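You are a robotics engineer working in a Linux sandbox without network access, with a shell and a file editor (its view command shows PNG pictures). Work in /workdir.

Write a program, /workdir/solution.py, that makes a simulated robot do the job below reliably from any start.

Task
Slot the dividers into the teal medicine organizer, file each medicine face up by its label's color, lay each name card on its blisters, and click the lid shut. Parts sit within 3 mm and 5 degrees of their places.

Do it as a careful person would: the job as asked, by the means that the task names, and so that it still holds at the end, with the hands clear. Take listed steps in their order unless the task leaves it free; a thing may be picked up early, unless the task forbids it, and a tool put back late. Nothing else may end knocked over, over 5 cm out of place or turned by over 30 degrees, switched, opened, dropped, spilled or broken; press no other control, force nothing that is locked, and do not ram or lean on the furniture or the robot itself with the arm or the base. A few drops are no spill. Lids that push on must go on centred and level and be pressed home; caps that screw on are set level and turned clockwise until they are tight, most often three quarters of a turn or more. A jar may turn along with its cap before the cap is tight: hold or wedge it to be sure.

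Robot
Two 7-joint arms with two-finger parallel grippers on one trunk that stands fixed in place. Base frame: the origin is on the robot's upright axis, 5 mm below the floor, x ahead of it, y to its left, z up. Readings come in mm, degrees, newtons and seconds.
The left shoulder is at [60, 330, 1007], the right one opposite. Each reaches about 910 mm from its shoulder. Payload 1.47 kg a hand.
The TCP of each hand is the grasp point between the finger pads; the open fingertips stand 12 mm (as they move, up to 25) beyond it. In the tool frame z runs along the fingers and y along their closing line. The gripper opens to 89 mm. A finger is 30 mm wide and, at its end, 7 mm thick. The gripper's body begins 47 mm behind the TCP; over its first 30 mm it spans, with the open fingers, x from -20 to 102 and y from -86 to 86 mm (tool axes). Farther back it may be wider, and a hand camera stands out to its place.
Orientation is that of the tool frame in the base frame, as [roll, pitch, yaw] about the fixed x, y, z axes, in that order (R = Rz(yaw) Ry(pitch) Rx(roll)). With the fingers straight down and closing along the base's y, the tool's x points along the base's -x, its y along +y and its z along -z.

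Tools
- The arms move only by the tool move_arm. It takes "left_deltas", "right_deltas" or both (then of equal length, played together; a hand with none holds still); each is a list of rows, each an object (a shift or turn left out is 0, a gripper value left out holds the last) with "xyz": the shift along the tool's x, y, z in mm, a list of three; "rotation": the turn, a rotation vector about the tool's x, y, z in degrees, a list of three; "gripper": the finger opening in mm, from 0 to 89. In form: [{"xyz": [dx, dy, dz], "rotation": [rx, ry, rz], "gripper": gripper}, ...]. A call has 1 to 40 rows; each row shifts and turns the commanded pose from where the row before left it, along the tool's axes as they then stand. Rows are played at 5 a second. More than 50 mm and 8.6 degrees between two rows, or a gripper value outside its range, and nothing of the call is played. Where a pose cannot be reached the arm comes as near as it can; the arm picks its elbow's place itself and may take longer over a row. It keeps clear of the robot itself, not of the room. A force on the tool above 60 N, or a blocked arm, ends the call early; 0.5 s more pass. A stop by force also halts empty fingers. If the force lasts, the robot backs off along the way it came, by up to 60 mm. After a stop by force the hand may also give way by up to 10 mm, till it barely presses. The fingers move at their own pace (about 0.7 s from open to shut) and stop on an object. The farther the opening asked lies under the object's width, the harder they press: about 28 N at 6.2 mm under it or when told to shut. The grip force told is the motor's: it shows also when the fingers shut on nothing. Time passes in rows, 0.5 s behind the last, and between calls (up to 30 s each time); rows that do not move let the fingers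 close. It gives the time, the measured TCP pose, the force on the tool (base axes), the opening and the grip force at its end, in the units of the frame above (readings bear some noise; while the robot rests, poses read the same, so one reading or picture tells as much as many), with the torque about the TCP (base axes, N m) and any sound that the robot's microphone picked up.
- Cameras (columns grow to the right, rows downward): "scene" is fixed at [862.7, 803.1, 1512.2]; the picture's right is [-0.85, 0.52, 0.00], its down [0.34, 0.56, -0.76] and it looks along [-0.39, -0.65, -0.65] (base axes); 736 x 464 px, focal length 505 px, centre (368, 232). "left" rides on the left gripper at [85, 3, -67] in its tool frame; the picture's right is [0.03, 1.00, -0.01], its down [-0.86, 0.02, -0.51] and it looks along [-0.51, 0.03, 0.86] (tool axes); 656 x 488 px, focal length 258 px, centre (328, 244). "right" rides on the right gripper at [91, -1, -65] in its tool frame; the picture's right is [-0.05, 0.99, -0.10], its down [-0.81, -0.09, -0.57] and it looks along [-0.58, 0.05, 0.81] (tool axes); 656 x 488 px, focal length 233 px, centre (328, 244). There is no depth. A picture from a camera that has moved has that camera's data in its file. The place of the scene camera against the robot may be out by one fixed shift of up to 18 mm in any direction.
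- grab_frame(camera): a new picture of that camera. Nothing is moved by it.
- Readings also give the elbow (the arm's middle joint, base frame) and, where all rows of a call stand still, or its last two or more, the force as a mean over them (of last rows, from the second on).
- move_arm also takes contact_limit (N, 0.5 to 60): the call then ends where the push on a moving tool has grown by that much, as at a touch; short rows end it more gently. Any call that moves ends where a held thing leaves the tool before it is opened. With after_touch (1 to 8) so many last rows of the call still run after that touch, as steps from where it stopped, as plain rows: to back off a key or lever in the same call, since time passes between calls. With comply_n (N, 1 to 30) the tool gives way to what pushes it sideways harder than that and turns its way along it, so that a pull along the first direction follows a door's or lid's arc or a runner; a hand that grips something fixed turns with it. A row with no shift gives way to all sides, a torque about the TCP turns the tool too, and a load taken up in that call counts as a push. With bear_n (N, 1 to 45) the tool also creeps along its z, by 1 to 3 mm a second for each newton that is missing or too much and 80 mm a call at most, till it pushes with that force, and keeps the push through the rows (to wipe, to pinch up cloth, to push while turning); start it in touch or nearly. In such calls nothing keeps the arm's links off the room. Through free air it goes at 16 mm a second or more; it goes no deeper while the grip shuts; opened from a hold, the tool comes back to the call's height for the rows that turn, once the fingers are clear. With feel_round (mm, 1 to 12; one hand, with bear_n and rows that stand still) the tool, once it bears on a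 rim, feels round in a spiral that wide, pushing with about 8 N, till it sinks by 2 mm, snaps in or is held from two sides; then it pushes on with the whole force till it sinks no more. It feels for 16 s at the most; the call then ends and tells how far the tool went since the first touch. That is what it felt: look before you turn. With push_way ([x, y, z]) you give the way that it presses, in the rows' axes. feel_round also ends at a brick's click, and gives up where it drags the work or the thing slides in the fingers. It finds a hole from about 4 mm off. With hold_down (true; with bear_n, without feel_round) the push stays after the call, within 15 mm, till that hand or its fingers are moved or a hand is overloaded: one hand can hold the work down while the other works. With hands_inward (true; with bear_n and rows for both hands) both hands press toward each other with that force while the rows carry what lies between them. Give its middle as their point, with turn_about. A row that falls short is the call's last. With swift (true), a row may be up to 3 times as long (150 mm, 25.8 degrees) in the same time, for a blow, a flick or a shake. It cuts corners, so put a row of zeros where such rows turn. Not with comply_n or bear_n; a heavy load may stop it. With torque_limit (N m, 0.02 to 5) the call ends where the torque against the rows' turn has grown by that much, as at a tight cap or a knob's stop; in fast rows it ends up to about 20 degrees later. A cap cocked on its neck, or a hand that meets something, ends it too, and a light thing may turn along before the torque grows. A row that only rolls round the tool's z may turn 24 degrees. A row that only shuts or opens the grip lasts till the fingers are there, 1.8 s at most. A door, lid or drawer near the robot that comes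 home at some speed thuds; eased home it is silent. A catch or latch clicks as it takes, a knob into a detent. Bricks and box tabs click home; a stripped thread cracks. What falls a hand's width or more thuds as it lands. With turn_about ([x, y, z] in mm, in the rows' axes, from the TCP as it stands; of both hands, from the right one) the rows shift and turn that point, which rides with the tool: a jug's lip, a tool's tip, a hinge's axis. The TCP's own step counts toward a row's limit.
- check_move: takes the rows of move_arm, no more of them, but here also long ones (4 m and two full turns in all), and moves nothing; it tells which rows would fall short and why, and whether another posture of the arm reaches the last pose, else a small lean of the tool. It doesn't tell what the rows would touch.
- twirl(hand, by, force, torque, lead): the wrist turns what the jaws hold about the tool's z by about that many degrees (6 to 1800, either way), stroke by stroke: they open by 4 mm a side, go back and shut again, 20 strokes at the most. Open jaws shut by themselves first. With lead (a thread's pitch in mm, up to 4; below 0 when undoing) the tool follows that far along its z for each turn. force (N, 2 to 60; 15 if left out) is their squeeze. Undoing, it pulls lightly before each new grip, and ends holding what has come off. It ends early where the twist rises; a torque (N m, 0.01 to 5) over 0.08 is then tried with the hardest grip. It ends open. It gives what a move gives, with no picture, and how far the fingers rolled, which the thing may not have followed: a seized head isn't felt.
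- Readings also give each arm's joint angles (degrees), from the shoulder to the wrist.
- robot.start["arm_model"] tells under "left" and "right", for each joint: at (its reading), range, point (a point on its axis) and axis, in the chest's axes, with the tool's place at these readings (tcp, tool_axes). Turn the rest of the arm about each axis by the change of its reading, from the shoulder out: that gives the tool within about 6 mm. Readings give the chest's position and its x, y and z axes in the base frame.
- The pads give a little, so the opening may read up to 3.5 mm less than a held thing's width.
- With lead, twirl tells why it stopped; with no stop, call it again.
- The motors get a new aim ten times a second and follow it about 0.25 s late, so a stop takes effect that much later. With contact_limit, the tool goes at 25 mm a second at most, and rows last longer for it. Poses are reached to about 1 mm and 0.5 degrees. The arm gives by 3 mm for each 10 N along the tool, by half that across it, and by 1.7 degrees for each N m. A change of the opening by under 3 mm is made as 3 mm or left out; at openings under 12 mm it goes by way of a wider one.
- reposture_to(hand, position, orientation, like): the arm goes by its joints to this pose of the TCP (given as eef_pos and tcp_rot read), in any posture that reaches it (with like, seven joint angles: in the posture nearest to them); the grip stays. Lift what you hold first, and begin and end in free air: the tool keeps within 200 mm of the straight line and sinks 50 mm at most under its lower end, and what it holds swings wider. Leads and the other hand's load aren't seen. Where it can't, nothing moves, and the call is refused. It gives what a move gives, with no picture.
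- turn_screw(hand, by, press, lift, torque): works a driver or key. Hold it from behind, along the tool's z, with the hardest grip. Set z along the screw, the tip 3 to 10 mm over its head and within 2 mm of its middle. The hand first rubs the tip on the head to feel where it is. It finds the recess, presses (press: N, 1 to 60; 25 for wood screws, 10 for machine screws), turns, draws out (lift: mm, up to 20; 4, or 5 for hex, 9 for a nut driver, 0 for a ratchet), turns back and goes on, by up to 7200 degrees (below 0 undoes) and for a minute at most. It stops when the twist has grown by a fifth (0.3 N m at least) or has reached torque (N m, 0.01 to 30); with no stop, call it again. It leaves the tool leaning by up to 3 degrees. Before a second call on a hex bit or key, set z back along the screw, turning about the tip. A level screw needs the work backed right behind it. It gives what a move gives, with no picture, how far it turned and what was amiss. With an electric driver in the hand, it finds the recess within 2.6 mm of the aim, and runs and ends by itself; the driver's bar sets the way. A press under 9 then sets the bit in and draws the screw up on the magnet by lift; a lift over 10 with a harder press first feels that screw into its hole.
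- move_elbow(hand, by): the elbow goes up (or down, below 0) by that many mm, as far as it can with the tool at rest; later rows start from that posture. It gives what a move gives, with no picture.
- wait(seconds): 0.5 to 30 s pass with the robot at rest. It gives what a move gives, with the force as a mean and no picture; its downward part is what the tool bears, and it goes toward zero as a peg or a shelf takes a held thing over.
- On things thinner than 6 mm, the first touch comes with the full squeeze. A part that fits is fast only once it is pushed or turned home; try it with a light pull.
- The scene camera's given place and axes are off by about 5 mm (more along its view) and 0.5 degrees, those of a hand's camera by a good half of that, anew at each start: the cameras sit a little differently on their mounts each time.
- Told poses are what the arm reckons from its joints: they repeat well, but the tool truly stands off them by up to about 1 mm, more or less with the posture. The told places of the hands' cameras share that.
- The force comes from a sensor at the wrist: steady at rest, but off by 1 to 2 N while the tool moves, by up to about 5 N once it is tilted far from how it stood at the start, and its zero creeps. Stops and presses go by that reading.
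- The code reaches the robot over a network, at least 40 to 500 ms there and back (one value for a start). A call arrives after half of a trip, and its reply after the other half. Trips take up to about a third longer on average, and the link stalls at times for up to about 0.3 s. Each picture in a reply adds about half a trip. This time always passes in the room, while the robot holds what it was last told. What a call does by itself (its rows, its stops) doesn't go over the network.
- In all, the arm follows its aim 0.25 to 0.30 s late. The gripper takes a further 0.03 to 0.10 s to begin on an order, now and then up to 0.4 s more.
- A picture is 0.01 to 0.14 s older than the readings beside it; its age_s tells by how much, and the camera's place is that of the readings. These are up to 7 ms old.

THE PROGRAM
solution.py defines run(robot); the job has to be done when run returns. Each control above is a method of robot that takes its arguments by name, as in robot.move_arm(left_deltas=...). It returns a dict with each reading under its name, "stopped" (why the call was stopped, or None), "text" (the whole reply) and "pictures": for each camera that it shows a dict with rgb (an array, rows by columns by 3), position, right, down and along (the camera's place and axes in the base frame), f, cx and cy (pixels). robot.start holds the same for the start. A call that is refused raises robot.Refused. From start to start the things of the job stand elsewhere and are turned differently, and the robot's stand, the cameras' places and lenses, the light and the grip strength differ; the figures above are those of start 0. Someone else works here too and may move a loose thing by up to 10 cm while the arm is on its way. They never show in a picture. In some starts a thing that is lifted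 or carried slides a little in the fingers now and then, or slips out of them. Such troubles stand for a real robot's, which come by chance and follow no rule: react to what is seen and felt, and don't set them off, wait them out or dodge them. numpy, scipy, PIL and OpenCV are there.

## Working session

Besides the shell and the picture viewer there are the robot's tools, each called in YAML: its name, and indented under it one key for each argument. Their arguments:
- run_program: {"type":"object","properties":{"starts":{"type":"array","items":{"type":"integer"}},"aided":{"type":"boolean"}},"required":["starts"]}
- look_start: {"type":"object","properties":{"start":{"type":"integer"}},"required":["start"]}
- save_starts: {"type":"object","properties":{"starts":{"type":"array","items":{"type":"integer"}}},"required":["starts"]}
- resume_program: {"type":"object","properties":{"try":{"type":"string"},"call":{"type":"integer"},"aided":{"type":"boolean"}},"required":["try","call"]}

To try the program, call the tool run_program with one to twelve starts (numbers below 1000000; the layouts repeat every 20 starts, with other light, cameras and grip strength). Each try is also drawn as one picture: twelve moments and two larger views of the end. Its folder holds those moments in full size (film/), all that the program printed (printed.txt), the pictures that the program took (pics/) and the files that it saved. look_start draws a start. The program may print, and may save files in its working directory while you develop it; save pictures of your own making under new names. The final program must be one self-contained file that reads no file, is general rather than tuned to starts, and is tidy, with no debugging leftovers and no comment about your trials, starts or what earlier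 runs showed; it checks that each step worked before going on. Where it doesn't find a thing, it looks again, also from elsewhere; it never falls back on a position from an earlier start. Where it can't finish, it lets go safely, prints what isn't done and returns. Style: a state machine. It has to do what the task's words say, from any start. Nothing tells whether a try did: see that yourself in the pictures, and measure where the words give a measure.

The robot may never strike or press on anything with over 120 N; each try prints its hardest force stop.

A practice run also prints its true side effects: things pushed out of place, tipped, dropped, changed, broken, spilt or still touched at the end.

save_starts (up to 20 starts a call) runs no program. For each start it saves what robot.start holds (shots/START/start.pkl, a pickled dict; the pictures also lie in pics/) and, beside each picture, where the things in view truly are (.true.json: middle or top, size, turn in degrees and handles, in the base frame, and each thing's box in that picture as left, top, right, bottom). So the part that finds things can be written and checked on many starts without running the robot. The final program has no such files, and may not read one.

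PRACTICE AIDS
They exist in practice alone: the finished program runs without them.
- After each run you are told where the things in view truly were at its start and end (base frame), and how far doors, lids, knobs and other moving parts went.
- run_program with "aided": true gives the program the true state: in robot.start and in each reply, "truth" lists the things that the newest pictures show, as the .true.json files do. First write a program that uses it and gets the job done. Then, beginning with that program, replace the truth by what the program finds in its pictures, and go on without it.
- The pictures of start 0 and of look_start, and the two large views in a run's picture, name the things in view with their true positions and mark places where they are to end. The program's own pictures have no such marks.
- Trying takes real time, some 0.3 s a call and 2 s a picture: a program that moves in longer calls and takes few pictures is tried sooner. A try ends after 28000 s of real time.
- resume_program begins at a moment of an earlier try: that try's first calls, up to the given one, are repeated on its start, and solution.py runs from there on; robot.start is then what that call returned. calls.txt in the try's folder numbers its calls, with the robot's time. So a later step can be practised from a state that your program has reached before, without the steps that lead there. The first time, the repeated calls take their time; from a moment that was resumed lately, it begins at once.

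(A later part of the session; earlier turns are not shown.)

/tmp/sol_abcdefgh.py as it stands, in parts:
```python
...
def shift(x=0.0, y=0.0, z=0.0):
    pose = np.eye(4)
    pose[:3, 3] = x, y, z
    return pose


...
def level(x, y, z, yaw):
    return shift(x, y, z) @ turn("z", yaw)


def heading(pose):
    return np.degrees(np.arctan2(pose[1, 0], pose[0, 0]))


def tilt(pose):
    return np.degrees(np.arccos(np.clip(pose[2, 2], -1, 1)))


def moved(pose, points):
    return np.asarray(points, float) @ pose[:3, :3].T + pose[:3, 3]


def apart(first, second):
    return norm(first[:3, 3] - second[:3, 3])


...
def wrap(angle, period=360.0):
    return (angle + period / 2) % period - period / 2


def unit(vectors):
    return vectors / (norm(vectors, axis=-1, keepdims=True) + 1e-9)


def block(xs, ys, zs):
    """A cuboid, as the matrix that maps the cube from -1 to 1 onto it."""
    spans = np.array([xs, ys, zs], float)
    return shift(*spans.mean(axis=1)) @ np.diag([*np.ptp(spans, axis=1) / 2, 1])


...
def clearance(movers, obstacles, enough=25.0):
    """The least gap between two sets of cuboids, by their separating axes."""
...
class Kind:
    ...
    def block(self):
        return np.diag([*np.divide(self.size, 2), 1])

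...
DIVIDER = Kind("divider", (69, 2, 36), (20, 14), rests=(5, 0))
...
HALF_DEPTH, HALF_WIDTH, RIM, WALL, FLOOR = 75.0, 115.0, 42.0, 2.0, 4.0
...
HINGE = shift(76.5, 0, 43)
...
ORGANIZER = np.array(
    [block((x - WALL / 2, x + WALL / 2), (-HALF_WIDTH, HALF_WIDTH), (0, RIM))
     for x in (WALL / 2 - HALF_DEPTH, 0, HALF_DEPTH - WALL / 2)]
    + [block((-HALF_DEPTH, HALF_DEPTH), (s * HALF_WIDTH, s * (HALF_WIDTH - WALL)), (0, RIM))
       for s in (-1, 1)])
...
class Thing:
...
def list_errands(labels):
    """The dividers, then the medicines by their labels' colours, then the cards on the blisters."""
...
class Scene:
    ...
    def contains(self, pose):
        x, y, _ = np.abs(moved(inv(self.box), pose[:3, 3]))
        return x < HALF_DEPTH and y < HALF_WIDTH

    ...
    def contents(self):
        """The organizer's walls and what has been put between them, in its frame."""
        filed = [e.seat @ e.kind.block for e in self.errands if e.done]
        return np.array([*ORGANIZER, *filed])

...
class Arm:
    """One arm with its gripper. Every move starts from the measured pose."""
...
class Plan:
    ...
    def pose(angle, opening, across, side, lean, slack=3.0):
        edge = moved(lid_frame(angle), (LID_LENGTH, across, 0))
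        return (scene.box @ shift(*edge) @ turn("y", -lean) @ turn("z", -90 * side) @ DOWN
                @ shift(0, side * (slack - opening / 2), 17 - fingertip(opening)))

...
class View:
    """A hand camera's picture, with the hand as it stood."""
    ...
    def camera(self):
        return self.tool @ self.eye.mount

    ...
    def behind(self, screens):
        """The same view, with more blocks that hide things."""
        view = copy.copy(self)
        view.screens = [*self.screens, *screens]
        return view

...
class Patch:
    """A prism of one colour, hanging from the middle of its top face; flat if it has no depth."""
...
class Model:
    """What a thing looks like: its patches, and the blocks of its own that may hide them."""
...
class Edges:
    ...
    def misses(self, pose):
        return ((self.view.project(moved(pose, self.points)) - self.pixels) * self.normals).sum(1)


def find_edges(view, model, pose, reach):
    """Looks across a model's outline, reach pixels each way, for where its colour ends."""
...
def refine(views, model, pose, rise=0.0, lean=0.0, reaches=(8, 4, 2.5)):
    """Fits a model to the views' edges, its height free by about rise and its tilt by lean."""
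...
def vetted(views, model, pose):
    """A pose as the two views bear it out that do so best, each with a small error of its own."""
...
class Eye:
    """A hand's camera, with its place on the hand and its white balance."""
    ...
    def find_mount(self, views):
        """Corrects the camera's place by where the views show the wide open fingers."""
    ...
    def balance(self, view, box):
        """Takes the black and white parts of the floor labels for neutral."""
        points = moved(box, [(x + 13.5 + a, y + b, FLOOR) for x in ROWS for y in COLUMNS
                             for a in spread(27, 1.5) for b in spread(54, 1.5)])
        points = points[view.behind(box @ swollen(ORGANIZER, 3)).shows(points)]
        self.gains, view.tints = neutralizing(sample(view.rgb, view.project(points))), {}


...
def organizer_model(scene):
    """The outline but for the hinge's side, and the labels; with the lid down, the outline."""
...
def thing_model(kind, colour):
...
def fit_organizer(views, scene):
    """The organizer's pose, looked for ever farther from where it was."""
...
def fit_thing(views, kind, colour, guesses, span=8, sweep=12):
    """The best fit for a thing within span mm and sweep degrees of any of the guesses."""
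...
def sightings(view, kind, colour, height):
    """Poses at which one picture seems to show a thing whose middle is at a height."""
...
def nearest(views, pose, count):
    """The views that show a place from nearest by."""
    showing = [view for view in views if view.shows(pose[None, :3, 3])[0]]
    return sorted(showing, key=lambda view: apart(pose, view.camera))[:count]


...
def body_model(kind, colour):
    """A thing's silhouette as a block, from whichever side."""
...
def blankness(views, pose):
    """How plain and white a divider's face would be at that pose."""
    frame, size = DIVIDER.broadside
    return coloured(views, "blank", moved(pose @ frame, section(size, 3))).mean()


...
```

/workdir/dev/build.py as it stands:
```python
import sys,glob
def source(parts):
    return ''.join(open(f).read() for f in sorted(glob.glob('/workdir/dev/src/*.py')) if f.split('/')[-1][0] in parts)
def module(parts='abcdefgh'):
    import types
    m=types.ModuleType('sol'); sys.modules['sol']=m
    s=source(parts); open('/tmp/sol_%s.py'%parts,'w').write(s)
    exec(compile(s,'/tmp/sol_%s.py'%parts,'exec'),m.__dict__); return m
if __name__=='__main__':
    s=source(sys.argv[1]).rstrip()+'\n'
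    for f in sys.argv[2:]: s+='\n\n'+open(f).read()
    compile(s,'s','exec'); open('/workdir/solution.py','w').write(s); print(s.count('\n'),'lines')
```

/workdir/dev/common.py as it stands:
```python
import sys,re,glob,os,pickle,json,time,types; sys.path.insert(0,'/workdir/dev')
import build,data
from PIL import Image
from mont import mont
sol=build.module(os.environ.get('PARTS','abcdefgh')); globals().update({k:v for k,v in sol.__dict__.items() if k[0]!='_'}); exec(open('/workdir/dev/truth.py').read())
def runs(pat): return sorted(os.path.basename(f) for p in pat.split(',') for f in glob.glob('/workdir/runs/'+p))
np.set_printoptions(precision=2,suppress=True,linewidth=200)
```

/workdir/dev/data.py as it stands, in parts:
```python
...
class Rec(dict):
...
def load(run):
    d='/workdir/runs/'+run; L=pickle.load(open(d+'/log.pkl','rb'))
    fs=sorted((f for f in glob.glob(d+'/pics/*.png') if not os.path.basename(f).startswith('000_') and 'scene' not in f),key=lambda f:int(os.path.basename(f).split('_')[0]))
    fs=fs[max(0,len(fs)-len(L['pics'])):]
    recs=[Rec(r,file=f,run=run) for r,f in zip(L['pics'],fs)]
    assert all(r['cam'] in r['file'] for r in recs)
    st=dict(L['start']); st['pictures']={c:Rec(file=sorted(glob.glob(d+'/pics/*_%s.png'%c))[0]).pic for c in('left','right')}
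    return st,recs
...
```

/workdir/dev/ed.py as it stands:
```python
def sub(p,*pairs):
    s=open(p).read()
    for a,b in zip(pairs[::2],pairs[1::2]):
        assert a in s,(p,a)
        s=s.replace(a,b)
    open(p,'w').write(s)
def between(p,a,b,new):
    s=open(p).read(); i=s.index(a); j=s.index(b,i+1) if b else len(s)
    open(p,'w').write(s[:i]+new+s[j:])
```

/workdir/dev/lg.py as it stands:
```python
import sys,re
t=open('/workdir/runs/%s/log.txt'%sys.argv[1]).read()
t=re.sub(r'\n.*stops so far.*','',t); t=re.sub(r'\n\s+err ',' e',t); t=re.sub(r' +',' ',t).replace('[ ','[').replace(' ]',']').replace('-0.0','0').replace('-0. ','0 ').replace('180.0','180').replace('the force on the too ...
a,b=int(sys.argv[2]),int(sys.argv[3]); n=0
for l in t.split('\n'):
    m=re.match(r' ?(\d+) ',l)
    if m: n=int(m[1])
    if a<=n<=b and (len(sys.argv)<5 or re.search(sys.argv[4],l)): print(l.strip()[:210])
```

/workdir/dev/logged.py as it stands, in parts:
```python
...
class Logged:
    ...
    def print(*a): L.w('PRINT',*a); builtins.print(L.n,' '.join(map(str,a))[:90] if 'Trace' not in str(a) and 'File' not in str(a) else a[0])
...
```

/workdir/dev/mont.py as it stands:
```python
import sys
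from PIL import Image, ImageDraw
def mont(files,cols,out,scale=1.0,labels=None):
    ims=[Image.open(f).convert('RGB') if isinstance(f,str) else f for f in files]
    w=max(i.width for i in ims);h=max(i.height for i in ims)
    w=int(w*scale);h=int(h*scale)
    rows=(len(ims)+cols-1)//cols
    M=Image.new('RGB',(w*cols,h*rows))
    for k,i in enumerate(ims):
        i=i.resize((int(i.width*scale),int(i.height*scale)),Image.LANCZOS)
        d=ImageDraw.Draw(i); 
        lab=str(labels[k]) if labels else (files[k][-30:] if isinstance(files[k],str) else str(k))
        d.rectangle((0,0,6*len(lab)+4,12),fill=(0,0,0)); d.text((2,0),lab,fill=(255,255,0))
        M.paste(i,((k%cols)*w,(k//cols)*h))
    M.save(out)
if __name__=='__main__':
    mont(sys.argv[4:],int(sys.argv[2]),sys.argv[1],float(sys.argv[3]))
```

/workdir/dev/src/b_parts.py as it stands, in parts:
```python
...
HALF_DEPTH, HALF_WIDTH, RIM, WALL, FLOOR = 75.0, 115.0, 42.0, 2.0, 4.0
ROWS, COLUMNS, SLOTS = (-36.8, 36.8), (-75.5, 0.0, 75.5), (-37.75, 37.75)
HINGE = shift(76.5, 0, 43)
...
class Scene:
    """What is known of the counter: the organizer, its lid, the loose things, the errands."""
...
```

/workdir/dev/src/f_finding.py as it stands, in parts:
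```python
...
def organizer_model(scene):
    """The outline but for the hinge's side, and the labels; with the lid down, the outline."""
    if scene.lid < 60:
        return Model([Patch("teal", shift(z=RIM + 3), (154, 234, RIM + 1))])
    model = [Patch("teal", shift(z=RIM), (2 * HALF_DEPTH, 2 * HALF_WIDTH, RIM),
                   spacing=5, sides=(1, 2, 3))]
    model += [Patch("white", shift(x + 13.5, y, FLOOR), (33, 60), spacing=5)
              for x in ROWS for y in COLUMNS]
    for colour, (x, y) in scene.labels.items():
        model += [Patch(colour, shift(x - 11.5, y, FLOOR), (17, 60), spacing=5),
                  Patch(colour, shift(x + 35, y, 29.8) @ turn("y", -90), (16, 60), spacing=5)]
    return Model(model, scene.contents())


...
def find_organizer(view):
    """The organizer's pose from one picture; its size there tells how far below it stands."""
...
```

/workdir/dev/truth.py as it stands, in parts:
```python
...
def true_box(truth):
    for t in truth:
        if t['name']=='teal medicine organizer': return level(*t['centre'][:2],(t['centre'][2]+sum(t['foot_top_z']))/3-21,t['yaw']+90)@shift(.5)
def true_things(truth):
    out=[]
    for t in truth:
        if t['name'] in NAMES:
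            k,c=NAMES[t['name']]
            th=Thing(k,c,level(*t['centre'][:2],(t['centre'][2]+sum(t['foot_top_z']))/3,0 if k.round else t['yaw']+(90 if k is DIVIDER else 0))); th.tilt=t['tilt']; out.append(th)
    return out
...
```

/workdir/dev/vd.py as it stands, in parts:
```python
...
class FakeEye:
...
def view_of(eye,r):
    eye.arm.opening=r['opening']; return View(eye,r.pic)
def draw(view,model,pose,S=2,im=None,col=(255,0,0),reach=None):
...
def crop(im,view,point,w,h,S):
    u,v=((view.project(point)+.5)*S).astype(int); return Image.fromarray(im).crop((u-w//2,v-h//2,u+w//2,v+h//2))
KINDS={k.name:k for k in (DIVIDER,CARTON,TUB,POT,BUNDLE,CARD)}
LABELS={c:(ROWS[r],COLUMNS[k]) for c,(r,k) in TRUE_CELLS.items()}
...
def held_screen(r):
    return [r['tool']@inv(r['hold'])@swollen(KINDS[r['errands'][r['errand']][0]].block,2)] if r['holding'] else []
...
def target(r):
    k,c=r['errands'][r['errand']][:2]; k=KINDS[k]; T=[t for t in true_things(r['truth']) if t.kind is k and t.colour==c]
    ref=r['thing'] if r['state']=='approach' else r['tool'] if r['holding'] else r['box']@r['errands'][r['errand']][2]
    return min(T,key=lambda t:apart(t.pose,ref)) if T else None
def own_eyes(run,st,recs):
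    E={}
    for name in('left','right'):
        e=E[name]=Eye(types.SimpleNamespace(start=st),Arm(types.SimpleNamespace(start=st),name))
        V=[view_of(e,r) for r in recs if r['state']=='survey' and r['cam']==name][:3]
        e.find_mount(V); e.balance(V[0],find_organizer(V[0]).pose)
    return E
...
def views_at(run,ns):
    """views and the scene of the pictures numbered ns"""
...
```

View /workdir/tmp/m.png

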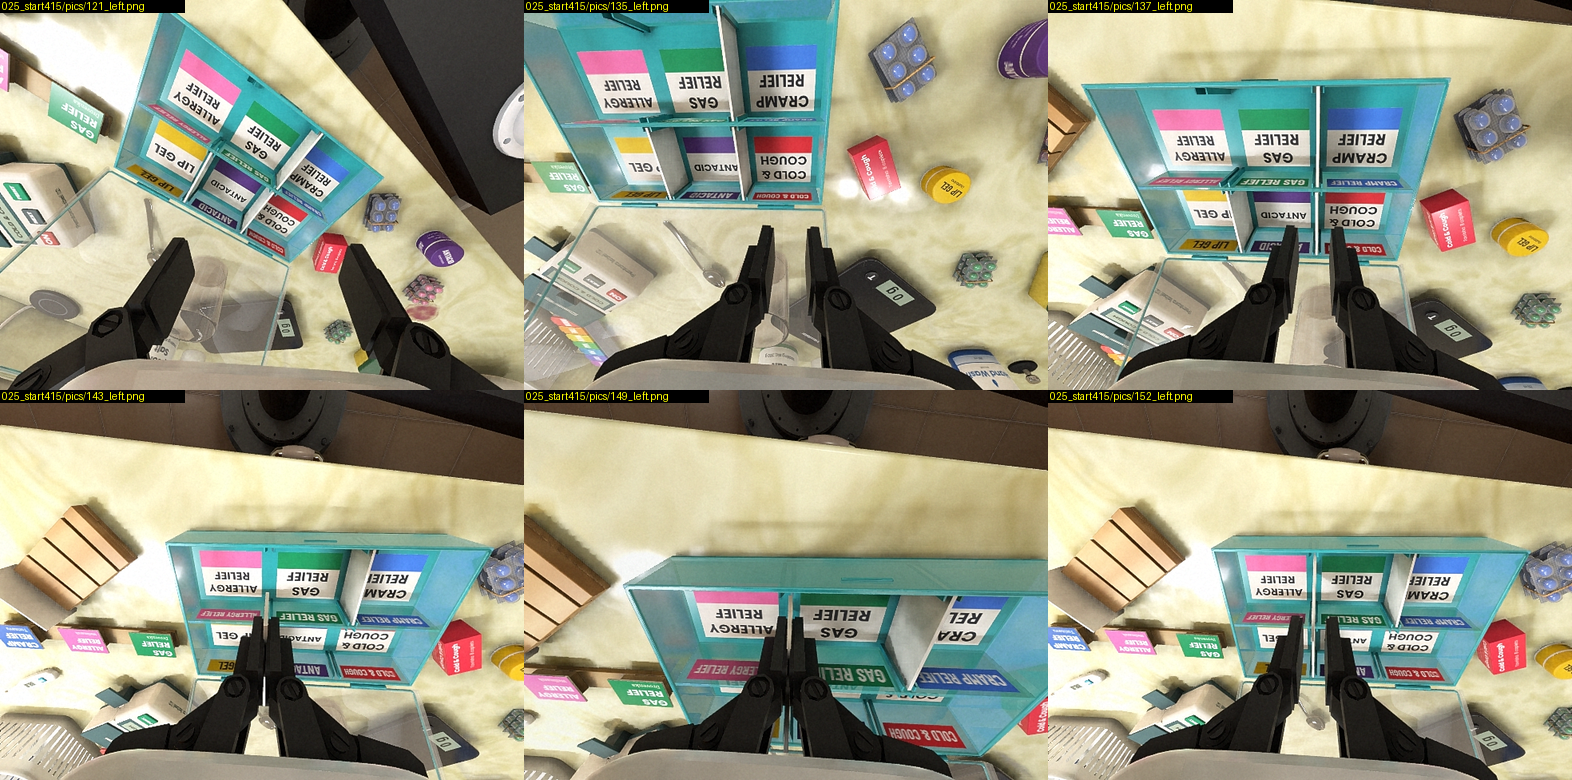

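```bash
cd /workdir/dev && cat > t_stats.py <<'E'
from vd import *
D=collections.defaultdict(list)
for run in runs(sys.argv[1]):
    try: recs=pickle.load(open('/workdir/runs/%s/log.pkl'%run,'rb'))['pics']
    except Exception: continue
    E=list_errands(LABELS)
    for r in recs:
        B=true_box(r['truth'] or [])
        if B is None or r['state']!='check' or r['errand'] is None: continue
        k,c=r['errands'][r['errand']][:2]; seat=r['errands'][r['errand']][2]
        for t in true_things(r['truth']):
            if t.kind.name==k and t.colour==c and apart(B@seat,t.pose)<9:
                D[k].append([*(inv(B)@t.pose-seat)[:2,3], wrap(heading(inv(B@seat)@t.pose),90)*(not t.kind.round)])
for k,d in D.items():
    d=np.array(d); n=norm(d[:,:2],axis=1); print('%-15s n%3d'%(k,len(d)),'mean',d.mean(0),'sd',d.std(0),'top',np.sort(n)[-5:])
E
python3 t_stats.py '01[1-9]_*,024_*'; ls ../runs | tr '\n' ' '; python3 lg.py 024_start312 240 262
```

```text
pot             n 15 mean [-0.27  0.18  0.  ] sd [0.8  0.64 0.  ] top [1.28 1.5  1.56 1.66 2.3 ]
blister bundle  n 43 mean [ 0.14 -0.02 -0.02] sd [0.67 1.07 0.63] top [1.87 2.25 2.29 2.4  2.75]
name card       n 41 mean [ 0.36  0.18 -0.1 ] sd [0.56 1.06 0.58] top [1.87 1.92 2.42 2.8  2.88]
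divider         n 61 mean [ 0.13 -0.09 -0.18] sd [0.51 0.48 0.56] top [1.02 1.03 1.03 1.05 1.35]
carton          n 14 mean [ 0.16 -0.35  0.  ] sd [0.79 0.61 0.65] top [1.01 1.14 1.38 1.45 2.09]
tub             n 14 mean [-0.09 -0.13  0.  ] sd [0.61 0.78 0.  ] top [1.19 1.22 1.29 1.42 1.61]
002_start0 004_start9 005_start19 005_start4 006_start19 006_start8 007_start0 007_start2 007_start9 008_start101 008_start103 008_start104 008_start105 008_start106 008_start107 008_start108 008_start110 008_start112 008_start115 008_start117 008_start119 009_start111 009_start113 009_start114 009_start116 009_start118 009_start120 010_start114 011_start201 011_start202 011_start204 011_start206 011_start209 011_start213 012_start103 012_start114 012_start118 012_start301 012_start302 012_start304 013_start103 014_start103 015_start304 016_start305 016_start306 016_start307 016_start308 016_start309 016_start310 017_start305 018_start306 018_start307 018_start308 018_start309 018_start310 019_start307 020_start309 021_start309 022_start309 023_start309 024_start308 024_start309 024_start311 024_start312 024_start313 024_start314 025_start415 025_start416 240 pic left
241 482.3 l n2 518.4 89.9 845.9 | -179.9 -0.1 -82.9 | F -0.3 0.3 0.3 | g 35.0 o 34.9 0.0 el 1261 j -12 23 43 -21 tw 139
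242 484.0 l n5 518.8 89.8 908.0 | -179.8 -0.2 -82.9 | F -0.4 0.2 0.1 | g o 34.9 0.3 el 1276 j -14 17 46 -14 tw 135 e[0.1 -0.4 -0.1] [0.1 0.1 -0.]
-- check
243 pic left
BOX 0.89 366 moved 0.5 E [0.1 -0.2 0.5] -0.7
CHK blister bundle 0.89 59 off 0.6 0.6 E [-0.8 -1.1 0.5] -0.3
-- approach blue blister bundle cost 10 lean 0
244 493.1 l n37 663.4 410.5 927.9 | 179.8 -0.2 155.9 | F -0.4 0.2 0.4 | g 50.0 o 49.6 0.1 el 1238 j -10 29 3 -2 tw 329 e[0.6 0.1 -0.7] [-0.2 0.2 -0.1]
245 pic left
246 494.5 l n3 643.2 474.3 902.7 | -179.7 -0.2 155.8 | F -0.3 0.3 0.1 | g 50.0 o 49.6 0.1 el 1239 j -17 29 4 -2 tw 323 e[0.2 -0.1 -0.5] [0.3 0.2 -0.1]
247 pic left
FIT blister bundle 0.84 111 off 335.7 29.7 E [0.5 0.2 0.5] 0.6
-- grasp
248 497.7 l n11 642.4 472.8 848.8 | 179.8 -0.2 157.5 | F -0.3 0.4 0.4 | g o 49.6 0.0 el 1228 j -16 32 2 -2 tw 325 cont=4 e[-0.1 -0.2 0.9] [-0.2 0.2 0.1]
249 498.7 l n2 642.9 473.1 842.2 | 179.9 0.3 157.6 | F -0.2 0.3 0.4 | g o 49.6 0.0 el 1227 j -16 32 3 -2 tw 325 cont=3 e[-0.4 0.3 -0.5] [-0.1 -0.3 -0.]
250 500.4 l n3 642.8 473.2 842.1 | 179.9 0.3 157.6 | F -0.3 0.3 0.2 | g 35.5 31.4 o 32.0 0.6 el 1227 j -16 32 3 -2 tw 325
251 501.6 l n3 642.8 473.2 842.1 | 179.9 0.3 157.6 | F -0.3 0.3 0.4 | g 35.2 31.2 o 32.0 2.6 el 1227 j -16 32 3 -2 tw 325
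252 503.1 l n4 642.9 473.3 903.3 | -180 0.2 157.6 | F -0.4 0.3 -0.4 | g o 32.0 2.0 el 1241 j -16 28 2 -1 tw 324 e[-0.4 0.2 0.8] [0.1 0.1 0.]
-- carry
253 505.7 l n10 508.1 165.0 909.2 | -180 -0.2 97.4 | F -0.3 0.3 0.2 | g o 32.0 2.3 el 1294 j 2 6 19 -2 tw 300 e[0.2 -0.4 -1.1] [0. 0.2 -0.1]
254 pic left
BOX 0.90 206 moved 2.3 E [0.1 -2.2 -0.4] -0.6
-- place
255 507.0 l n2 509.7 163.4 895.6 | -179.9 0.5 97.5 | F -0.3 0.1 0.2 | g o 32.0 2.1 el 1292 j 2 7 19 -2 tw 299 e[0.5 1. -0.5] [0.1 -0.5 -0.1]
256 510.1 l n12 508.4 162.4 846.0 | 180 -0.3 97.3 | F -0.7 0.5 2.6 | g o 32.0 2.4 el 1283 j 3 12 18 -6 tw 302 cont=4 e[-0.3 -0.4 -0.9] [0 0.3 0.1]
257 pic left
258 511.3 l n2 508.1 162.3 844.6 | 180 -0.3 97.3 | F -0.2 0.4 0.2 | g 35.0 o 34.9 0.0 el 1283 j 3 12 18 -6 tw 302
259 513.0 l n5 508.4 162.3 907.1 | 179.9 -0.3 97.3 | F -0.1 0.3 0.4 | g o 34.9 0.1 el 1293 j 2 6 18 -3 tw 300 e[0 0.3 -0.5] [-0.1 0 0.]
-- check
260 pic left
BOX 0.82 219 moved 0.1 E [0.1 -2.1 -0.4] -0.7
CHK blister bundle 0.91 60 off 1.2 0.7 E [0.1 -0.2 -0.5] 1.0
-- approach pink blister bundle cost 11 lean 0
261 522.1 l n38 608.8 220.5 925.2 | -179.9 0.1 -164.3 | F -0.3 0.1 0.2 | g 50.0 o 49.6 0.1 el 1255 j -28 26 47 -21 tw 41 e[-0.1 -0.1 2.] [0.1 -0.1 0.2]
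262 pic left
```

```bash
cd /workdir/dev && cat > t_b1.py <<'E'
from vd import *
ims=[]
for n in (254,257,260):
    (v,),sc,r=views_at('024_start312',[n]); v=v.behind(held_screen(r)); B=true_box(r['truth'])
    m=organizer_model(sc); f=fit_organizer([v],sc); print(n,f.share,f.count,(inv(B)@f.pose)[:3,3],heading(inv(B)@f.pose))
    ims.append(Image.fromarray(draw(v,m,f.pose,S=1.5,reach=3)))
mont(ims[::2],2,'../tmp/m.png')
E
python3 t_b1.py
```

```text
254 0.9039301310043668 207 [ 0.14 -2.24 -0.42] -0.6063503347661319
257 0.9626168224299065 103 [ 0.71 -1.33 -0.43] -0.5421617167691205
260 0.8202247191011236 219 [ 0.15 -2.12 -0.38] -0.6821067414998676
```

View /workdir/tmp/m.png

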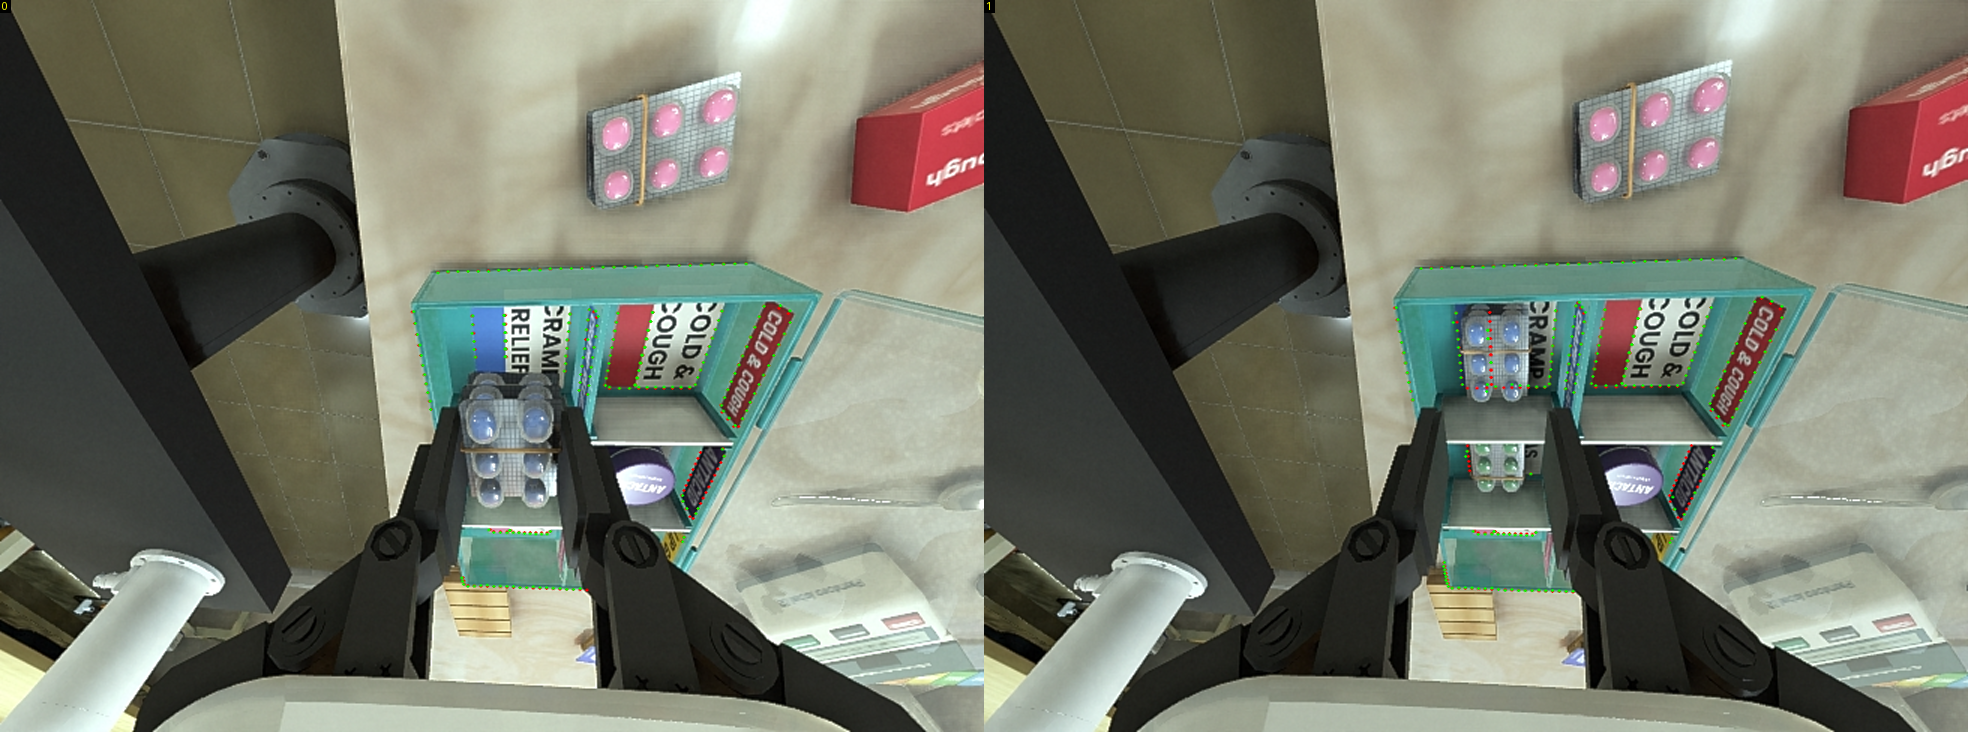

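```bash
cd /workdir/dev && cat > t_dec.py <<'E'
from vd import *
rows=[]
for run in runs(sys.argv[1]):
    try: st,recs=load(run)
    except Exception as e: continue
    if 'eyes' not in recs[0]: continue
    for i,r in enumerate(recs):
        if r['state']!='check' or i<4 or not r['truth']: continue
        ap,ca,pl=recs[i-3:i]
        if (ap['state'],ca['state'],pl['state'])!=('approach','carry','place'): continue
        k,c,seat,_=r['errands'][r['errand']]; k=KINDS[k]
        B=true_box(r['truth']); B0=true_box(ca['truth'] or []); t0=target(ap) if ap['truth'] else None; t1=target(r)
        if k is DIVIDER or B is None or B0 is None or t0 is None or t1 is None: continue
        x=lambda T:unit(T[:3,0]*(1,1,0))
        pick=(ca['thing']-t0.pose)[:3,3]@x(ap['tool'])
        X=x(pl['tool']); box=(pl['box']@seat-B0@seat)[:3,3]@X
        exe=(pl['tool']@inv(pl['hold'])-pl['box']@seat)[:3,3]@X
        fin=(t1.pose-B@seat)[:3,3]@X
        (v,),sc,_=views_at(run,[r['n']]); sc.box=fit_organizer([v],sc).pose
        s=sc.box@level(*seat[:3,3],heading(inv(sc.box)@pl['tool']@inv(pl['hold'])))
        f=fit_thing([v.behind(sc.box@sc.contents())],k,c,[s],span=5,sweep=5)
        chk=(f.pose-sc.box@seat)[:3,3]@X
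        (v,),sc,_=views_at(run,[pl['n']]); f2=refine([v.behind(held_screen(pl))],organizer_model(sc),sc.box)
        close=(f2.pose@seat-B0@seat)[:3,3]@X
        way=np.sign(X@B[:3,1]); rows.append((run,r['n'],k.name,r['cam'],way*np.sign(seat[1,3]),pick,box,close,exe,fin,chk,(f.pose-t1.pose)[:3,3]@X,(pl['box']-B0)[2,3]))
pickle.dump(rows,open('../tmp/dec.pkl','wb'))
A=np.array([r[4:] for r in rows]); names='out pick box close exe fin chk chkE dz'.split(); print(len(A),names)
for o in(-1,0,1): print(o,(A[:,0]==o).sum(),A[A[:,0]==o].mean(0),A[A[:,0]==o].std(0))
for k in KINDS:
    m=np.array([r[2]==k for r in rows])
    if m.any(): print(k,m.sum(),A[m].mean(0),A[m].std(0))
print(np.corrcoef(A.T))
print('resid',np.std(A[:,5]-(A[:,2]-A[:,1]+A[:,4])),np.mean(A[:,5]-(A[:,2]-A[:,1]+A[:,4])),'fin-chk',np.std(A[:,5]-A[:,6]))
for r in sorted(rows,key=lambda r:-abs(r[9]))[:14]: print(r[:4],np.array(r[4:]))
E
time python3 t_dec.py '01[1-9]_*,024_*'
```

```text
Traceback (most recent call last):
  File "/workdir/dev/t_dec.py", line 6, in <module>
    if 'eyes' not in recs[0]: continue
                     ~~~~^^^
IndexError: list index out of range

real	0m1.088s
user	0m1.144s
sys	0m0.071s
```

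```bash
cd /workdir/dev && sed -i "s/if 'eyes' not in recs\[0\]/if not recs or 'eyes' not in recs[0]/" t_dec.py && time python3 t_dec.py '01[1-9]_*,024_*'
```

```text
72 ['out', 'pick', 'box', 'close', 'exe', 'fin', 'chk', 'chkE', 'dz']
-1 18 [-1.   -0.31 -0.    0.04  0.07  0.54  0.18 -0.3  -0.83] [0.   0.73 0.69 0.58 0.45 0.79 0.91 0.86 0.43]
0 24 [ 0.   -0.28 -0.15 -0.02  0.01  0.14  0.31  0.06 -0.63] [0.   0.57 0.58 0.56 0.45 0.64 0.76 0.51 0.49]
1 30 [ 1.    0.   -0.84 -1.19  0.05 -0.56 -0.11 -0.4  -0.75] [0.   0.74 0.69 0.74 0.39 1.02 0.95 0.72 0.65]
carton 8 [-0.25 -0.28 -0.41 -0.36  0.27  0.06  0.1  -0.34 -0.82] [0.97 0.6  0.68 0.89 0.3  0.79 0.46 0.55 0.4 ]
tub 8 [ 0.   -0.7  -0.55 -0.24 -0.03  0.09  0.72  0.23 -0.42] [0.   0.56 0.63 0.61 0.61 0.67 0.69 0.27 0.45]
pot 8 [ 1.   -0.15 -0.58 -0.62  0.15  0.19  0.3  -0.52 -0.5 ] [0.   0.72 0.79 0.72 0.33 0.4  0.81 0.41 0.59]
blister bundle 24 [ 0.25 -0.34 -0.54 -0.5  -0.03 -0.16 -0.37 -0.69 -0.63] [0.78 0.63 0.77 0.79 0.36 1.16 0.95 0.79 0.56]
name card 24 [ 0.    0.21 -0.16 -0.57  0.02 -0.11  0.3   0.23 -0.97] [0.82 0.64 0.73 1.03 0.44 0.99 0.81 0.5  0.5 ]
[[ 1.    0.19 -0.47 -0.61 -0.01 -0.46 -0.15 -0.09  0.04]
 [ 0.19  1.    0.16  0.02 -0.13 -0.42 -0.32  0.28 -0.44]
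 [-0.47  0.16  1.    0.8  -0.12  0.45  0.02  0.45 -0.16]
 [-0.61  0.02  0.8   1.   -0.11  0.42 -0.02  0.3   0.11]
 [-0.01 -0.13 -0.12 -0.11  1.    0.42  0.62  0.08  0.02]
 [-0.46 -0.42  0.45  0.42  0.42  1.    0.65 -0.04  0.1 ]
 [-0.15 -0.32  0.02 -0.02  0.62  0.65  1.    0.36  0.14]
 [-0.09  0.28  0.45  0.3   0.08 -0.04  0.36  1.   -0.06]
 [ 0.04 -0.44 -0.16  0.11  0.02  0.1   0.14 -0.06  1.  ]]
resid 0.6583357810222027 0.13882073554347618 fin-chk 0.7771720336181897
('018_start310', 438, 'name card', 'right') [ 1.    0.54 -0.91 -1.59 -0.92 -2.85 -1.64  0.26 -1.5 ]
('024_start312', 260, 'blister bundle', 'left') [ 1.    0.53 -1.84 -1.17 -0.17 -2.75 -0.86  0.21 -0.43]
('024_start313', 486, 'blister bundle', 'left') [ 1.    0.55 -1.69 -1.41 -0.55 -2.33 -2.56 -1.82 -0.29]
('018_start307', 296, 'blister bundle', 'left') [-1.   -0.81  0.76  0.74  0.32  2.22  1.89  0.24 -0.51]
('024_start312', 277, 'blister bundle', 'left') [ 1.    0.25 -0.8  -0.8  -0.5  -1.75 -2.02 -1.13  0.39]
('024_start312', 328, 'name card', 'right') [ 1.    0.98 -0.41 -0.66  0.38 -1.75  0.39  1.12 -0.93]
('017_start305', 178, 'blister bundle', 'left') [-1.   -1.18 -0.05 -0.09 -0.03  1.74  0.44 -1.71 -1.15]
('024_start313', 577, 'name card', 'right') [ 1.    0.52 -1.38 -2.45  0.58 -1.55  0.19  0.44 -1.03]
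('024_start313', 524, 'carton', 'left') [-1.   -0.88 -0.32  0.2   0.25  1.33  0.8  -0.87 -0.11]
('018_start306', 419, 'blister bundle', 'left') [ 0.   -0.41 -0.27  0.06 -0.59 -1.33 -1.04  0.28 -0.65]
('024_start308', 513, 'blister bundle', 'left') [ 1.   -0.8  -2.38 -1.86 -0.55 -1.32 -0.86 -2.07 -0.  ]
('024_start313', 452, 'tub', 'left') [-0.   -0.99 -1.07 -0.76 -0.4  -1.28  0.05  0.46  0.11]
('024_start311', 275, 'name card', 'right') [ 1.    0.82 -1.65 -2.65 -0.   -1.28 -0.13 -0.61 -2.19]
('018_start307', 348, 'name card', 'right') [ 1.    0.58 -0.74 -1.7   0.43  1.23  1.06 -0.68 -1.03]
real	0m23.343s
user	0m22.239s
sys	0m1.188s
```

```bash
cd /workdir/dev && cat > cal_box2.py <<'E'
from vd import *
import random
# per-feature residuals (mm, outward positive) with the box pose fixed by the truth, then with free poses
items=[]
for run in runs('01[2-9]_*,024_*'):
    try: st,recs=load(run)
    except Exception: continue
    if not recs or 'eyes' not in recs[0]: continue
    for r in recs:
        if r['state'] in('carry','place') and r['truth'] and true_box(r['truth']) is not None: items.append((run,r['n']))
random.seed(1); random.shuffle(items); print(len(items))
D=[]
for run,n in items[:220]:
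    (v,),sc,r=views_at(run,[n]); v=v.behind(held_screen(r)); m=organizer_model(sc); B=true_box(r['truth'])
    f=refine([v],m,B,rise=2.0,reaches=(6,4,2.5))
    if f.share<.8: continue
    per=[]
    for i,p in enumerate(m.patches):
        e=find_edges(v,Model([p],m.blocks),f.pose,2.5); ok=(e.weights>.4)&(np.abs(e.misses(f.pose))<2)
        if ok.any(): per.append((i,e.points[ok],e.pixels[ok],e.normals[ok],p.frame))
    D.append(dict(run=run,n=n,state=r['state'],cam=v.camera,f=v.focal,c=v.centre,B=B,fit=f.pose,per=per,name=r['cam']))
pickle.dump(D,open('../tmp/calbox2.pkl','wb')); print(len(D))
E
time python3 cal_box2.py
cat > cal_box3.py <<'E'
from common import *
D=pickle.load(open('../tmp/calbox2.pkl','rb'))
names='rimW rimD footW footD footZ rimZ whiteGrow whiteU bandGrow bandU pitch rows wallGrow wallZ wallU floorZ'.split()
rowsA=[];rowsb=[];own=[]
for d in D:
    def proj(P):
        s=moved(inv(d['cam'])@d['fit'],P); return s[:,:2]/s[:,2:]*d['f']+d['c']
    Js=[];Ks=[];bs=[]
    for i,P,px,N,F in d['per']:
        G=np.stack([((proj(P+e*.1)-proj(P))*N).sum(1)/.1 for e in np.eye(3)],1); b=((px-proj(P))*N).sum(1)
        J=np.zeros((len(P),len(names))); I=names.index
        if i==0:
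            side=np.abs(np.abs(P[:,1])-115)<.01; foot=P[:,2]<20; o=np.where(side,G[:,1]*np.sign(P[:,1]),-G[:,0])
            J[:,I('rimW')]=o*side*~foot; J[:,I('rimD')]=o*~side*~foot; J[:,I('footW')]=o*side*foot; J[:,I('footD')]=o*~side*foot
            J[:,I('footZ')]=G[:,2]*foot; J[:,I('rimZ')]=G[:,2]*~foot
        else:
            L=moved(inv(F),P); ends=np.abs(np.abs(L[:,1])-30)<.01
            out=np.where(ends[:,None],np.sign(L[:,1:2])*F[:3,1],np.sign(L[:,0:1])*F[:3,0]); o=(G*out).sum(1)
            k='white' if i<7 else 'band' if i%2 else 'wall'
            J[:,I(k+'Grow')]=o; J[:,I(k+'U')]=G[:,0]
            J[:,I('wallZ' if k=='wall' else 'floorZ')]=G[:,2]
            J[:,I('pitch')]=G[:,1]*np.round(F[1,3]/75.5); J[:,I('rows')]=G[:,0]*np.sign(F[0,3])
        K=np.c_[G,np.radians(1)*(G[:,1]*P[:,0]-G[:,0]*P[:,1])]
        Js.append(J);Ks.append(K);bs.append(b)
    J,K,b=map(np.concatenate,(Js,Ks,bs)); E=inv(d['fit'])@d['B']; t=np.array([*E[:3,3],heading(E)])
    w=float(sys.argv[1]); K2=np.r_[K,np.eye(4)*w]; J2=np.r_[J,np.zeros((4,len(names)))]; b2=np.r_[b,t*w]
    Pk=np.linalg.pinv(K2); rowsA.append(J2-K2@(Pk@J2)); rowsb.append(b2-K2@(Pk@b2)); own.append((K,J,b,t))
A,b=np.concatenate(rowsA),np.concatenate(rowsb); x=np.linalg.solve(A.T@A+np.eye(len(names))*.5,A.T@b)
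print(dict(zip(names,x.round(2).tolist()))); print('rms',b.std(),(b-A@x).std())
for xx in(0*x,x):
    e=np.array([np.linalg.lstsq(K,b-J@xx,rcond=None)[0]-t for K,J,b,t in own]); print(e.mean(0),e.std(0))
E
python3 cal_box3.py 1; python3 cal_box3.py 3
```

```text
222
217
{'rimW': -0.47, 'rimD': -0.33, 'footW': -0.59, 'footD': -0.57, 'footZ': 0.74, 'rimZ': -0.47, 'whiteGrow': 0.02, 'whiteU': -0.08, 'bandGrow': -0.05, 'bandU': -0.05, 'pitch': -0.15, 'rows': -0.1, 'wallGrow': -0.14, 'wallZ': -0.15, 'wallU': -0.08, 'floorZ': 0.03}
rms 0.4603732371608576 0.37317101083331605
[ 0.18 -0.03 -0.65 -0.15] [0.57 0.77 0.5  0.4 ]
[ 0.   -0.03  0.   -0.15] [0.52 0.56 0.49 0.4 ]
{'rimW': -0.41, 'rimD': -0.31, 'footW': -0.54, 'footD': -0.51, 'footZ': 0.78, 'rimZ': -0.51, 'whiteGrow': 0.03, 'whiteU': -0.07, 'bandGrow': -0.05, 'bandU': -0.04, 'pitch': -0.11, 'rows': -0.08, 'wallGrow': -0.13, 'wallZ': -0.2, 'wallU': -0.06, 'floorZ': -0.02}
rms 0.5062394178669377 0.4068111190897978
[ 0.18 -0.03 -0.65 -0.15] [0.57 0.77 0.5  0.4 ]
[ 0.01 -0.03 -0.   -0.15] [0.52 0.56 0.49 0.4 ]
real	0m32.810s
user	0m31.079s
sys	0m1.797s
```

```bash
cd /workdir/dev && python3 - <<'E'
from ed import *
sub('src/b_parts.py','ROWS, COLUMNS, SLOTS = (-36.8, 36.8), (-75.5, 0.0, 75.5), (-37.75, 37.75)','ROWS, COLUMNS, SLOTS = (-36.7, 36.7), (-75.4, 0.0, 75.4), (-37.7, 37.7)')
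sub('src/f_finding.py','''    model = [Patch("teal", shift(z=RIM), (2 * HALF_DEPTH, 2 * HALF_WIDTH, RIM),
                   spacing=5, sides=(1, 2, 3))]''','''    model = [Patch("teal", shift(z=RIM - 0.5), (149.2, 229, 40.8), spacing=5, sides=(1, 2, 3))]''')
E
cat >> vd.py <<'E'
def raw_views(run,names,opening):
    """views of a run without a log"""
    from data import Rec
    d='/workdir/runs/%s/pics/'%run; E={}; st=pickle.load(open('/workdir/shots/%s/start.pkl'%run.split('start')[1],'rb'))
    for name in('left','right'):
        e=E[name]=Eye(types.SimpleNamespace(start=st),Arm(types.SimpleNamespace(start=st),name))
        V=[View(e,Rec(file=f).pic) for f in sorted(glob.glob(d+'*_%s.png'%name))[1:7]]
        e.find_mount(V); box=find_organizer(V[0]).pose; e.balance(V[0],box); sc=Scene(box=box,labels=LABELS,errands=list_errands(LABELS)); sc.box=fit_organizer(V[:1],sc).pose
        e.arm.opening=opening
    return [View(E[f[f.rindex('_')+1:-4]],Rec(file=f).pic) for n in names for f in glob.glob(d+'%03d_*.png'%n)],sc
E
```

```text
(no output)
```

save_starts:
  starts: [415]

```text
shots/415: start.pkl, pics/000_scene.true.json, pics/000_right.true.json, pics/000_left.true.json
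```

```bash
cd /workdir/dev && cat > t_b2.py <<'E'
from vd import *
V,sc=raw_views('025_start415',[101,103],20); T=level(429,-183,841,225); m=thing_model(DIVIDER,'white'); print(sc.counter)
f=fit_thing(V,DIVIDER,'white',[T]); print(f.share,f.count,(inv(T)@f.pose)[:3,3]); ims=[]
for v in V:
    g=refine([v],m,f.pose); print(g.share,g.count)
    ims+=[crop(draw(v,None,T,S=4),v,T[:3,3],400,560,4),crop(draw(v,m,f.pose,S=4,reach=2.5),v,T[:3,3],400,560,4)]
mont(ims,4,'../tmp/m.png')
E
python3 t_b2.py
```

```text
818.1230624301168
0.6602564102564102 103 [ 0.32 -0.2   0.  ]
0.265625 17
0.9347826086956522 86
```

View /workdir/tmp/m.png

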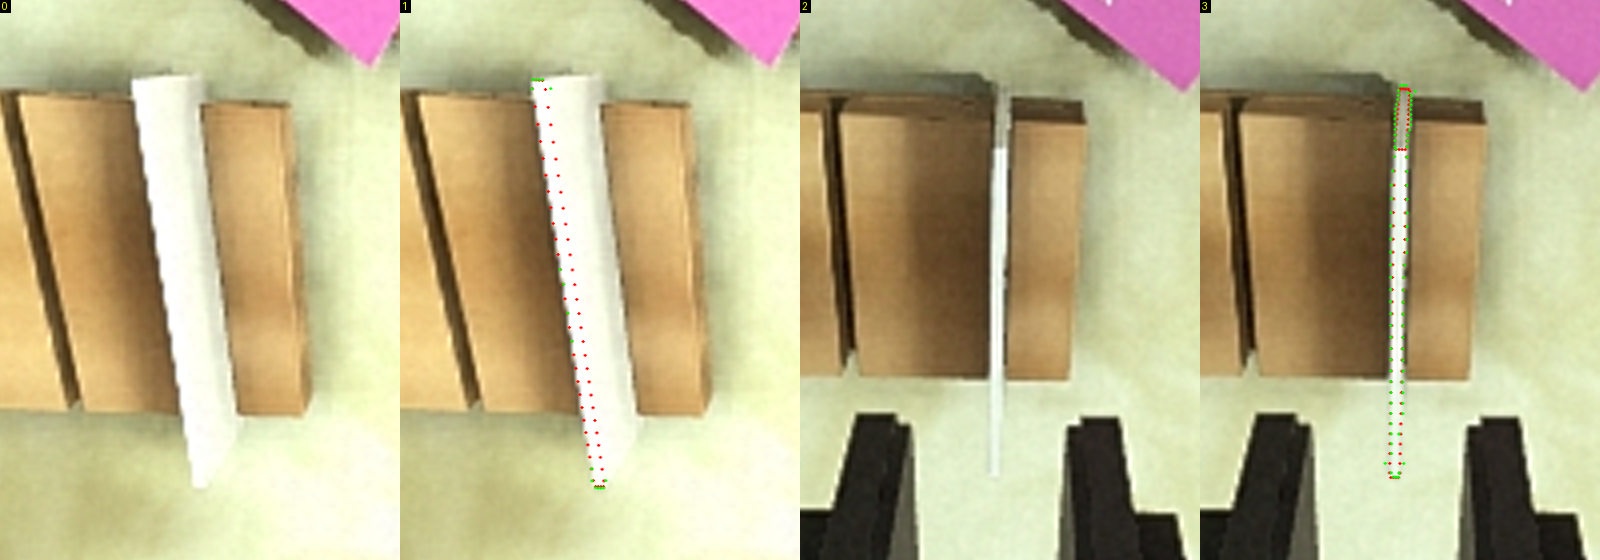

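```bash
cd /workdir/dev && cat t_survey.py mk_eyes.py | head -70
```

```text
import os; os.environ['PARTS']='abcdef'; os.environ['OMP_NUM_THREADS']='1'
import sys; sys.path.insert(0,'/workdir/dev')
from vd import *
from multiprocessing import Pool
def one(run):
    ims=[]; lab=[]; out=[]; S=[]
    st,recs=data.load(run); E=eyes_of(run,st); R=[r for r in recs if r['state']=='survey']; B=true_box(R[0]['truth']); sc=Scene(box=B)
    V=[view_of(E[r['cam']],r).behind(B@ORGANIZER) for r in R]; T=sum((true_things(r['truth']) for r in R),[])
    for kind,colour in {(t.kind,t.colour) for t in T}:
        if kind is HOLDER:
            sc.things=find_things(V,DIVIDER,'white',sc)[:4]; h=find_holder(V,sc); u=[u for u in T if u.kind is HOLDER][0]
            if not h or apart(h.pose,u.pose)>3: out.append('%s holder %s'%(run[9:],h and round(apart(h.pose,u.pose))))
            continue
        if sys.argv[2:] and kind.name not in sys.argv[2]: continue
        n=0; N=4 if kind is DIVIDER else 1
        for t in find_things(V,kind,colour,sc):
            u=min((u for u in T if (u.kind,u.colour)==(kind,colour)),key=lambda u:apart(u.pose,t.pose)); d=apart(u.pose,t.pose); a=0 if kind.round else abs(wrap(heading(inv(u.pose)@t.pose),180))
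            S.append((kind.name,d<15,t.rating))
            if (d>4.5 or a>5) and n<N:
                v=nearest(V,t.pose@shift(z=kind.size[2]/2),1)[0]
                ims.append(crop(draw(v,thing_model(kind,colour),t.pose,reach=2.5),v,t.pose[:3,3],240,240,2)); lab.append('%s %s %.1f after %d'%(run[9:],kind.name[-6:],d,n))
            n+=d<15
        if n<N: out.append('%s %s %s %d'%(run[9:],kind.name,colour,n))
    return ims,lab,out,S
cv2.setNumThreads(1)
ims,lab,out,S=[sum(x,[]) for x in zip(*Pool(2).map(one,runs(sys.argv[1])))]
print('missed',out); print(lab)
for k in sorted({s[0] for s in S}): print(k,np.sort([s[2] for s in S if s[:2]==(k,True)])[:5],'false',np.sort([s[2] for s in S if s[:2]==(k,False)])[::-1][:8],sum(s[:2]==(k,False) for s in S))
if ims: mont(ims[:18],6,'/workdir/tmp/m.png',1,lab)
import sys; sys.path.insert(0,'/workdir/dev')
from vd import *
p='/workdir/tmp/mounts2.pkl'; MO=pickle.load(open(p,'rb'))
for run in runs(sys.argv[1]):
    st,recs=data.load(run)
    for n,e in own_eyes(run,st,recs).items(): MO[run,n]=e.mount,e.gains,None
pickle.dump(MO,open(p,'wb'))
```

```bash
cd /workdir/dev && cat >> vd.py <<'E'
def all_views(run):
    """every picture of a run as (rec, view, scene)"""
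    st,recs=load(run); E=None if recs and 'eyes' in recs[0] else own_eyes(run,st,recs)
    def get(r):
        if E: e=E[r['cam']]
        else: e=FakeEye(st,r['cam']); e.mount,e.gains=recs[-1]['eyes'][r['cam']]
        return view_of(e,r)
    return recs,get
def scene_at(r,views):
    sc=Scene(box=r['box'],lid=r['lid'],labels=LABELS,errands=list_errands(LABELS),things=[Thing(KINDS[k],c,p) for k,c,p in r.get('things',[])])
    B=true_box(r['truth'] or []); sc.box=sc.box if B is None else B
    for e,q in zip(sc.errands,r['errands']): e.done=q[3]
    return sc
def groups(recs,states):
    return [g for k,g in ((k,list(g)) for k,g in itertools.groupby(recs,lambda r:r['state'])) if k in states]
E
cat > t_div.py <<'E'
import os; os.environ['OMP_NUM_THREADS']='1'
from vd import *
from multiprocessing import Pool
M=thing_model(DIVIDER,'white'); BM=body_model(DIVIDER,'white')
def feats(V,pose,sc):
    fit=refine(V,M,pose,rise=15,reaches=(6,4,2.5)); rests=(FLOOR,) if sc.contains(fit.pose) else DIVIDER.rests
    gap=min((sc.counter+rest+18-fit.pose[2,3] for rest in rests),key=abs); ray=fit.pose[:3,3]-V[0].camera[:3,3]
    rs=refine(V,M,shift(*ray*gap/ray[2])@fit.pose,reaches=(4,2.5)); P=(rs if abs(gap)<3.5 or rs.share>fit.share-.1 else fit).pose
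    f=vetted(V,M,P); b=vetted(V,BM,P); walls=sc.box@np.array([*ORGANIZER,HINGE@block((-4,6),(-115,115),(-43,0))])
    return P,[f.share,f.rating,f.count,b.share,b.rating,blankness(V,P),gap,clearance(P,walls),sc.contains(P)]
def one(run):
    out=[]
    try: recs,get=all_views(run)
    except Exception as e: return out
    T=[]
    for g in groups(recs,('survey','search','approach')):
        if not g[-1]['truth']: continue
        if g[0]['state']=='approach':
            g=g[:2]
            if len(g)<2 or g[0]['errands'][g[0]['errand']][0]!='divider' or tilt(g[0]['thing'])>15: continue
        elif g[0]['errands'] and all(e[3] for e in g[0]['errands'][:4]): continue
        g=g[:12]; V=[get(r) for r in g]; sc=scene_at(g[-1],V); T=[t for r in g for t in true_things(r['truth']) if t.kind is DIVIDER]
        if not T: continue
        V=[v.behind(sc.box@ORGANIZER) for v in V]; C=[]
        if g[0]['state']=='approach': C=[(V,fit_thing(V,DIVIDER,'white',[g[0]['thing']]).pose)]
        else:
            for v in V:
                for p in sightings(v,DIVIDER,'white',sc.counter+23):
                    near=nearest(V,p@shift(z=18),3)
                    if len(near)>1: C.append((near,p))
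        for near,p in C:
            P,f=feats(near,p,sc); t=min(T,key=lambda t:apart(t.pose,P))
            out.append(dict(run=run,state=g[0]['state'],n=g[0]['n'],ns=[g[V.index(v)]['n'] for v in near],pose=P,err=(inv(t.pose)@P)[:3,3],ang=abs(wrap(heading(inv(t.pose)@P),180)),tilt=t.tilt,id=tuple(t.pose[:2,3].round()),f=np.array(f,float)))
        if len(out)>260: break
    return out
cv2.setNumThreads(1)
R=sum(Pool(2).map(one,runs(sys.argv[1]),1),[]); pickle.dump(R,open('../tmp/div.pkl','wb')); print(len(R))
E
time python3 t_div.py '009_*,011_*,012_*,016_*,018_*,024_*'
```

```text
Still running in the background as job /tmp/bash_jobs.1000/94c07e651875 (pid 8314).
```

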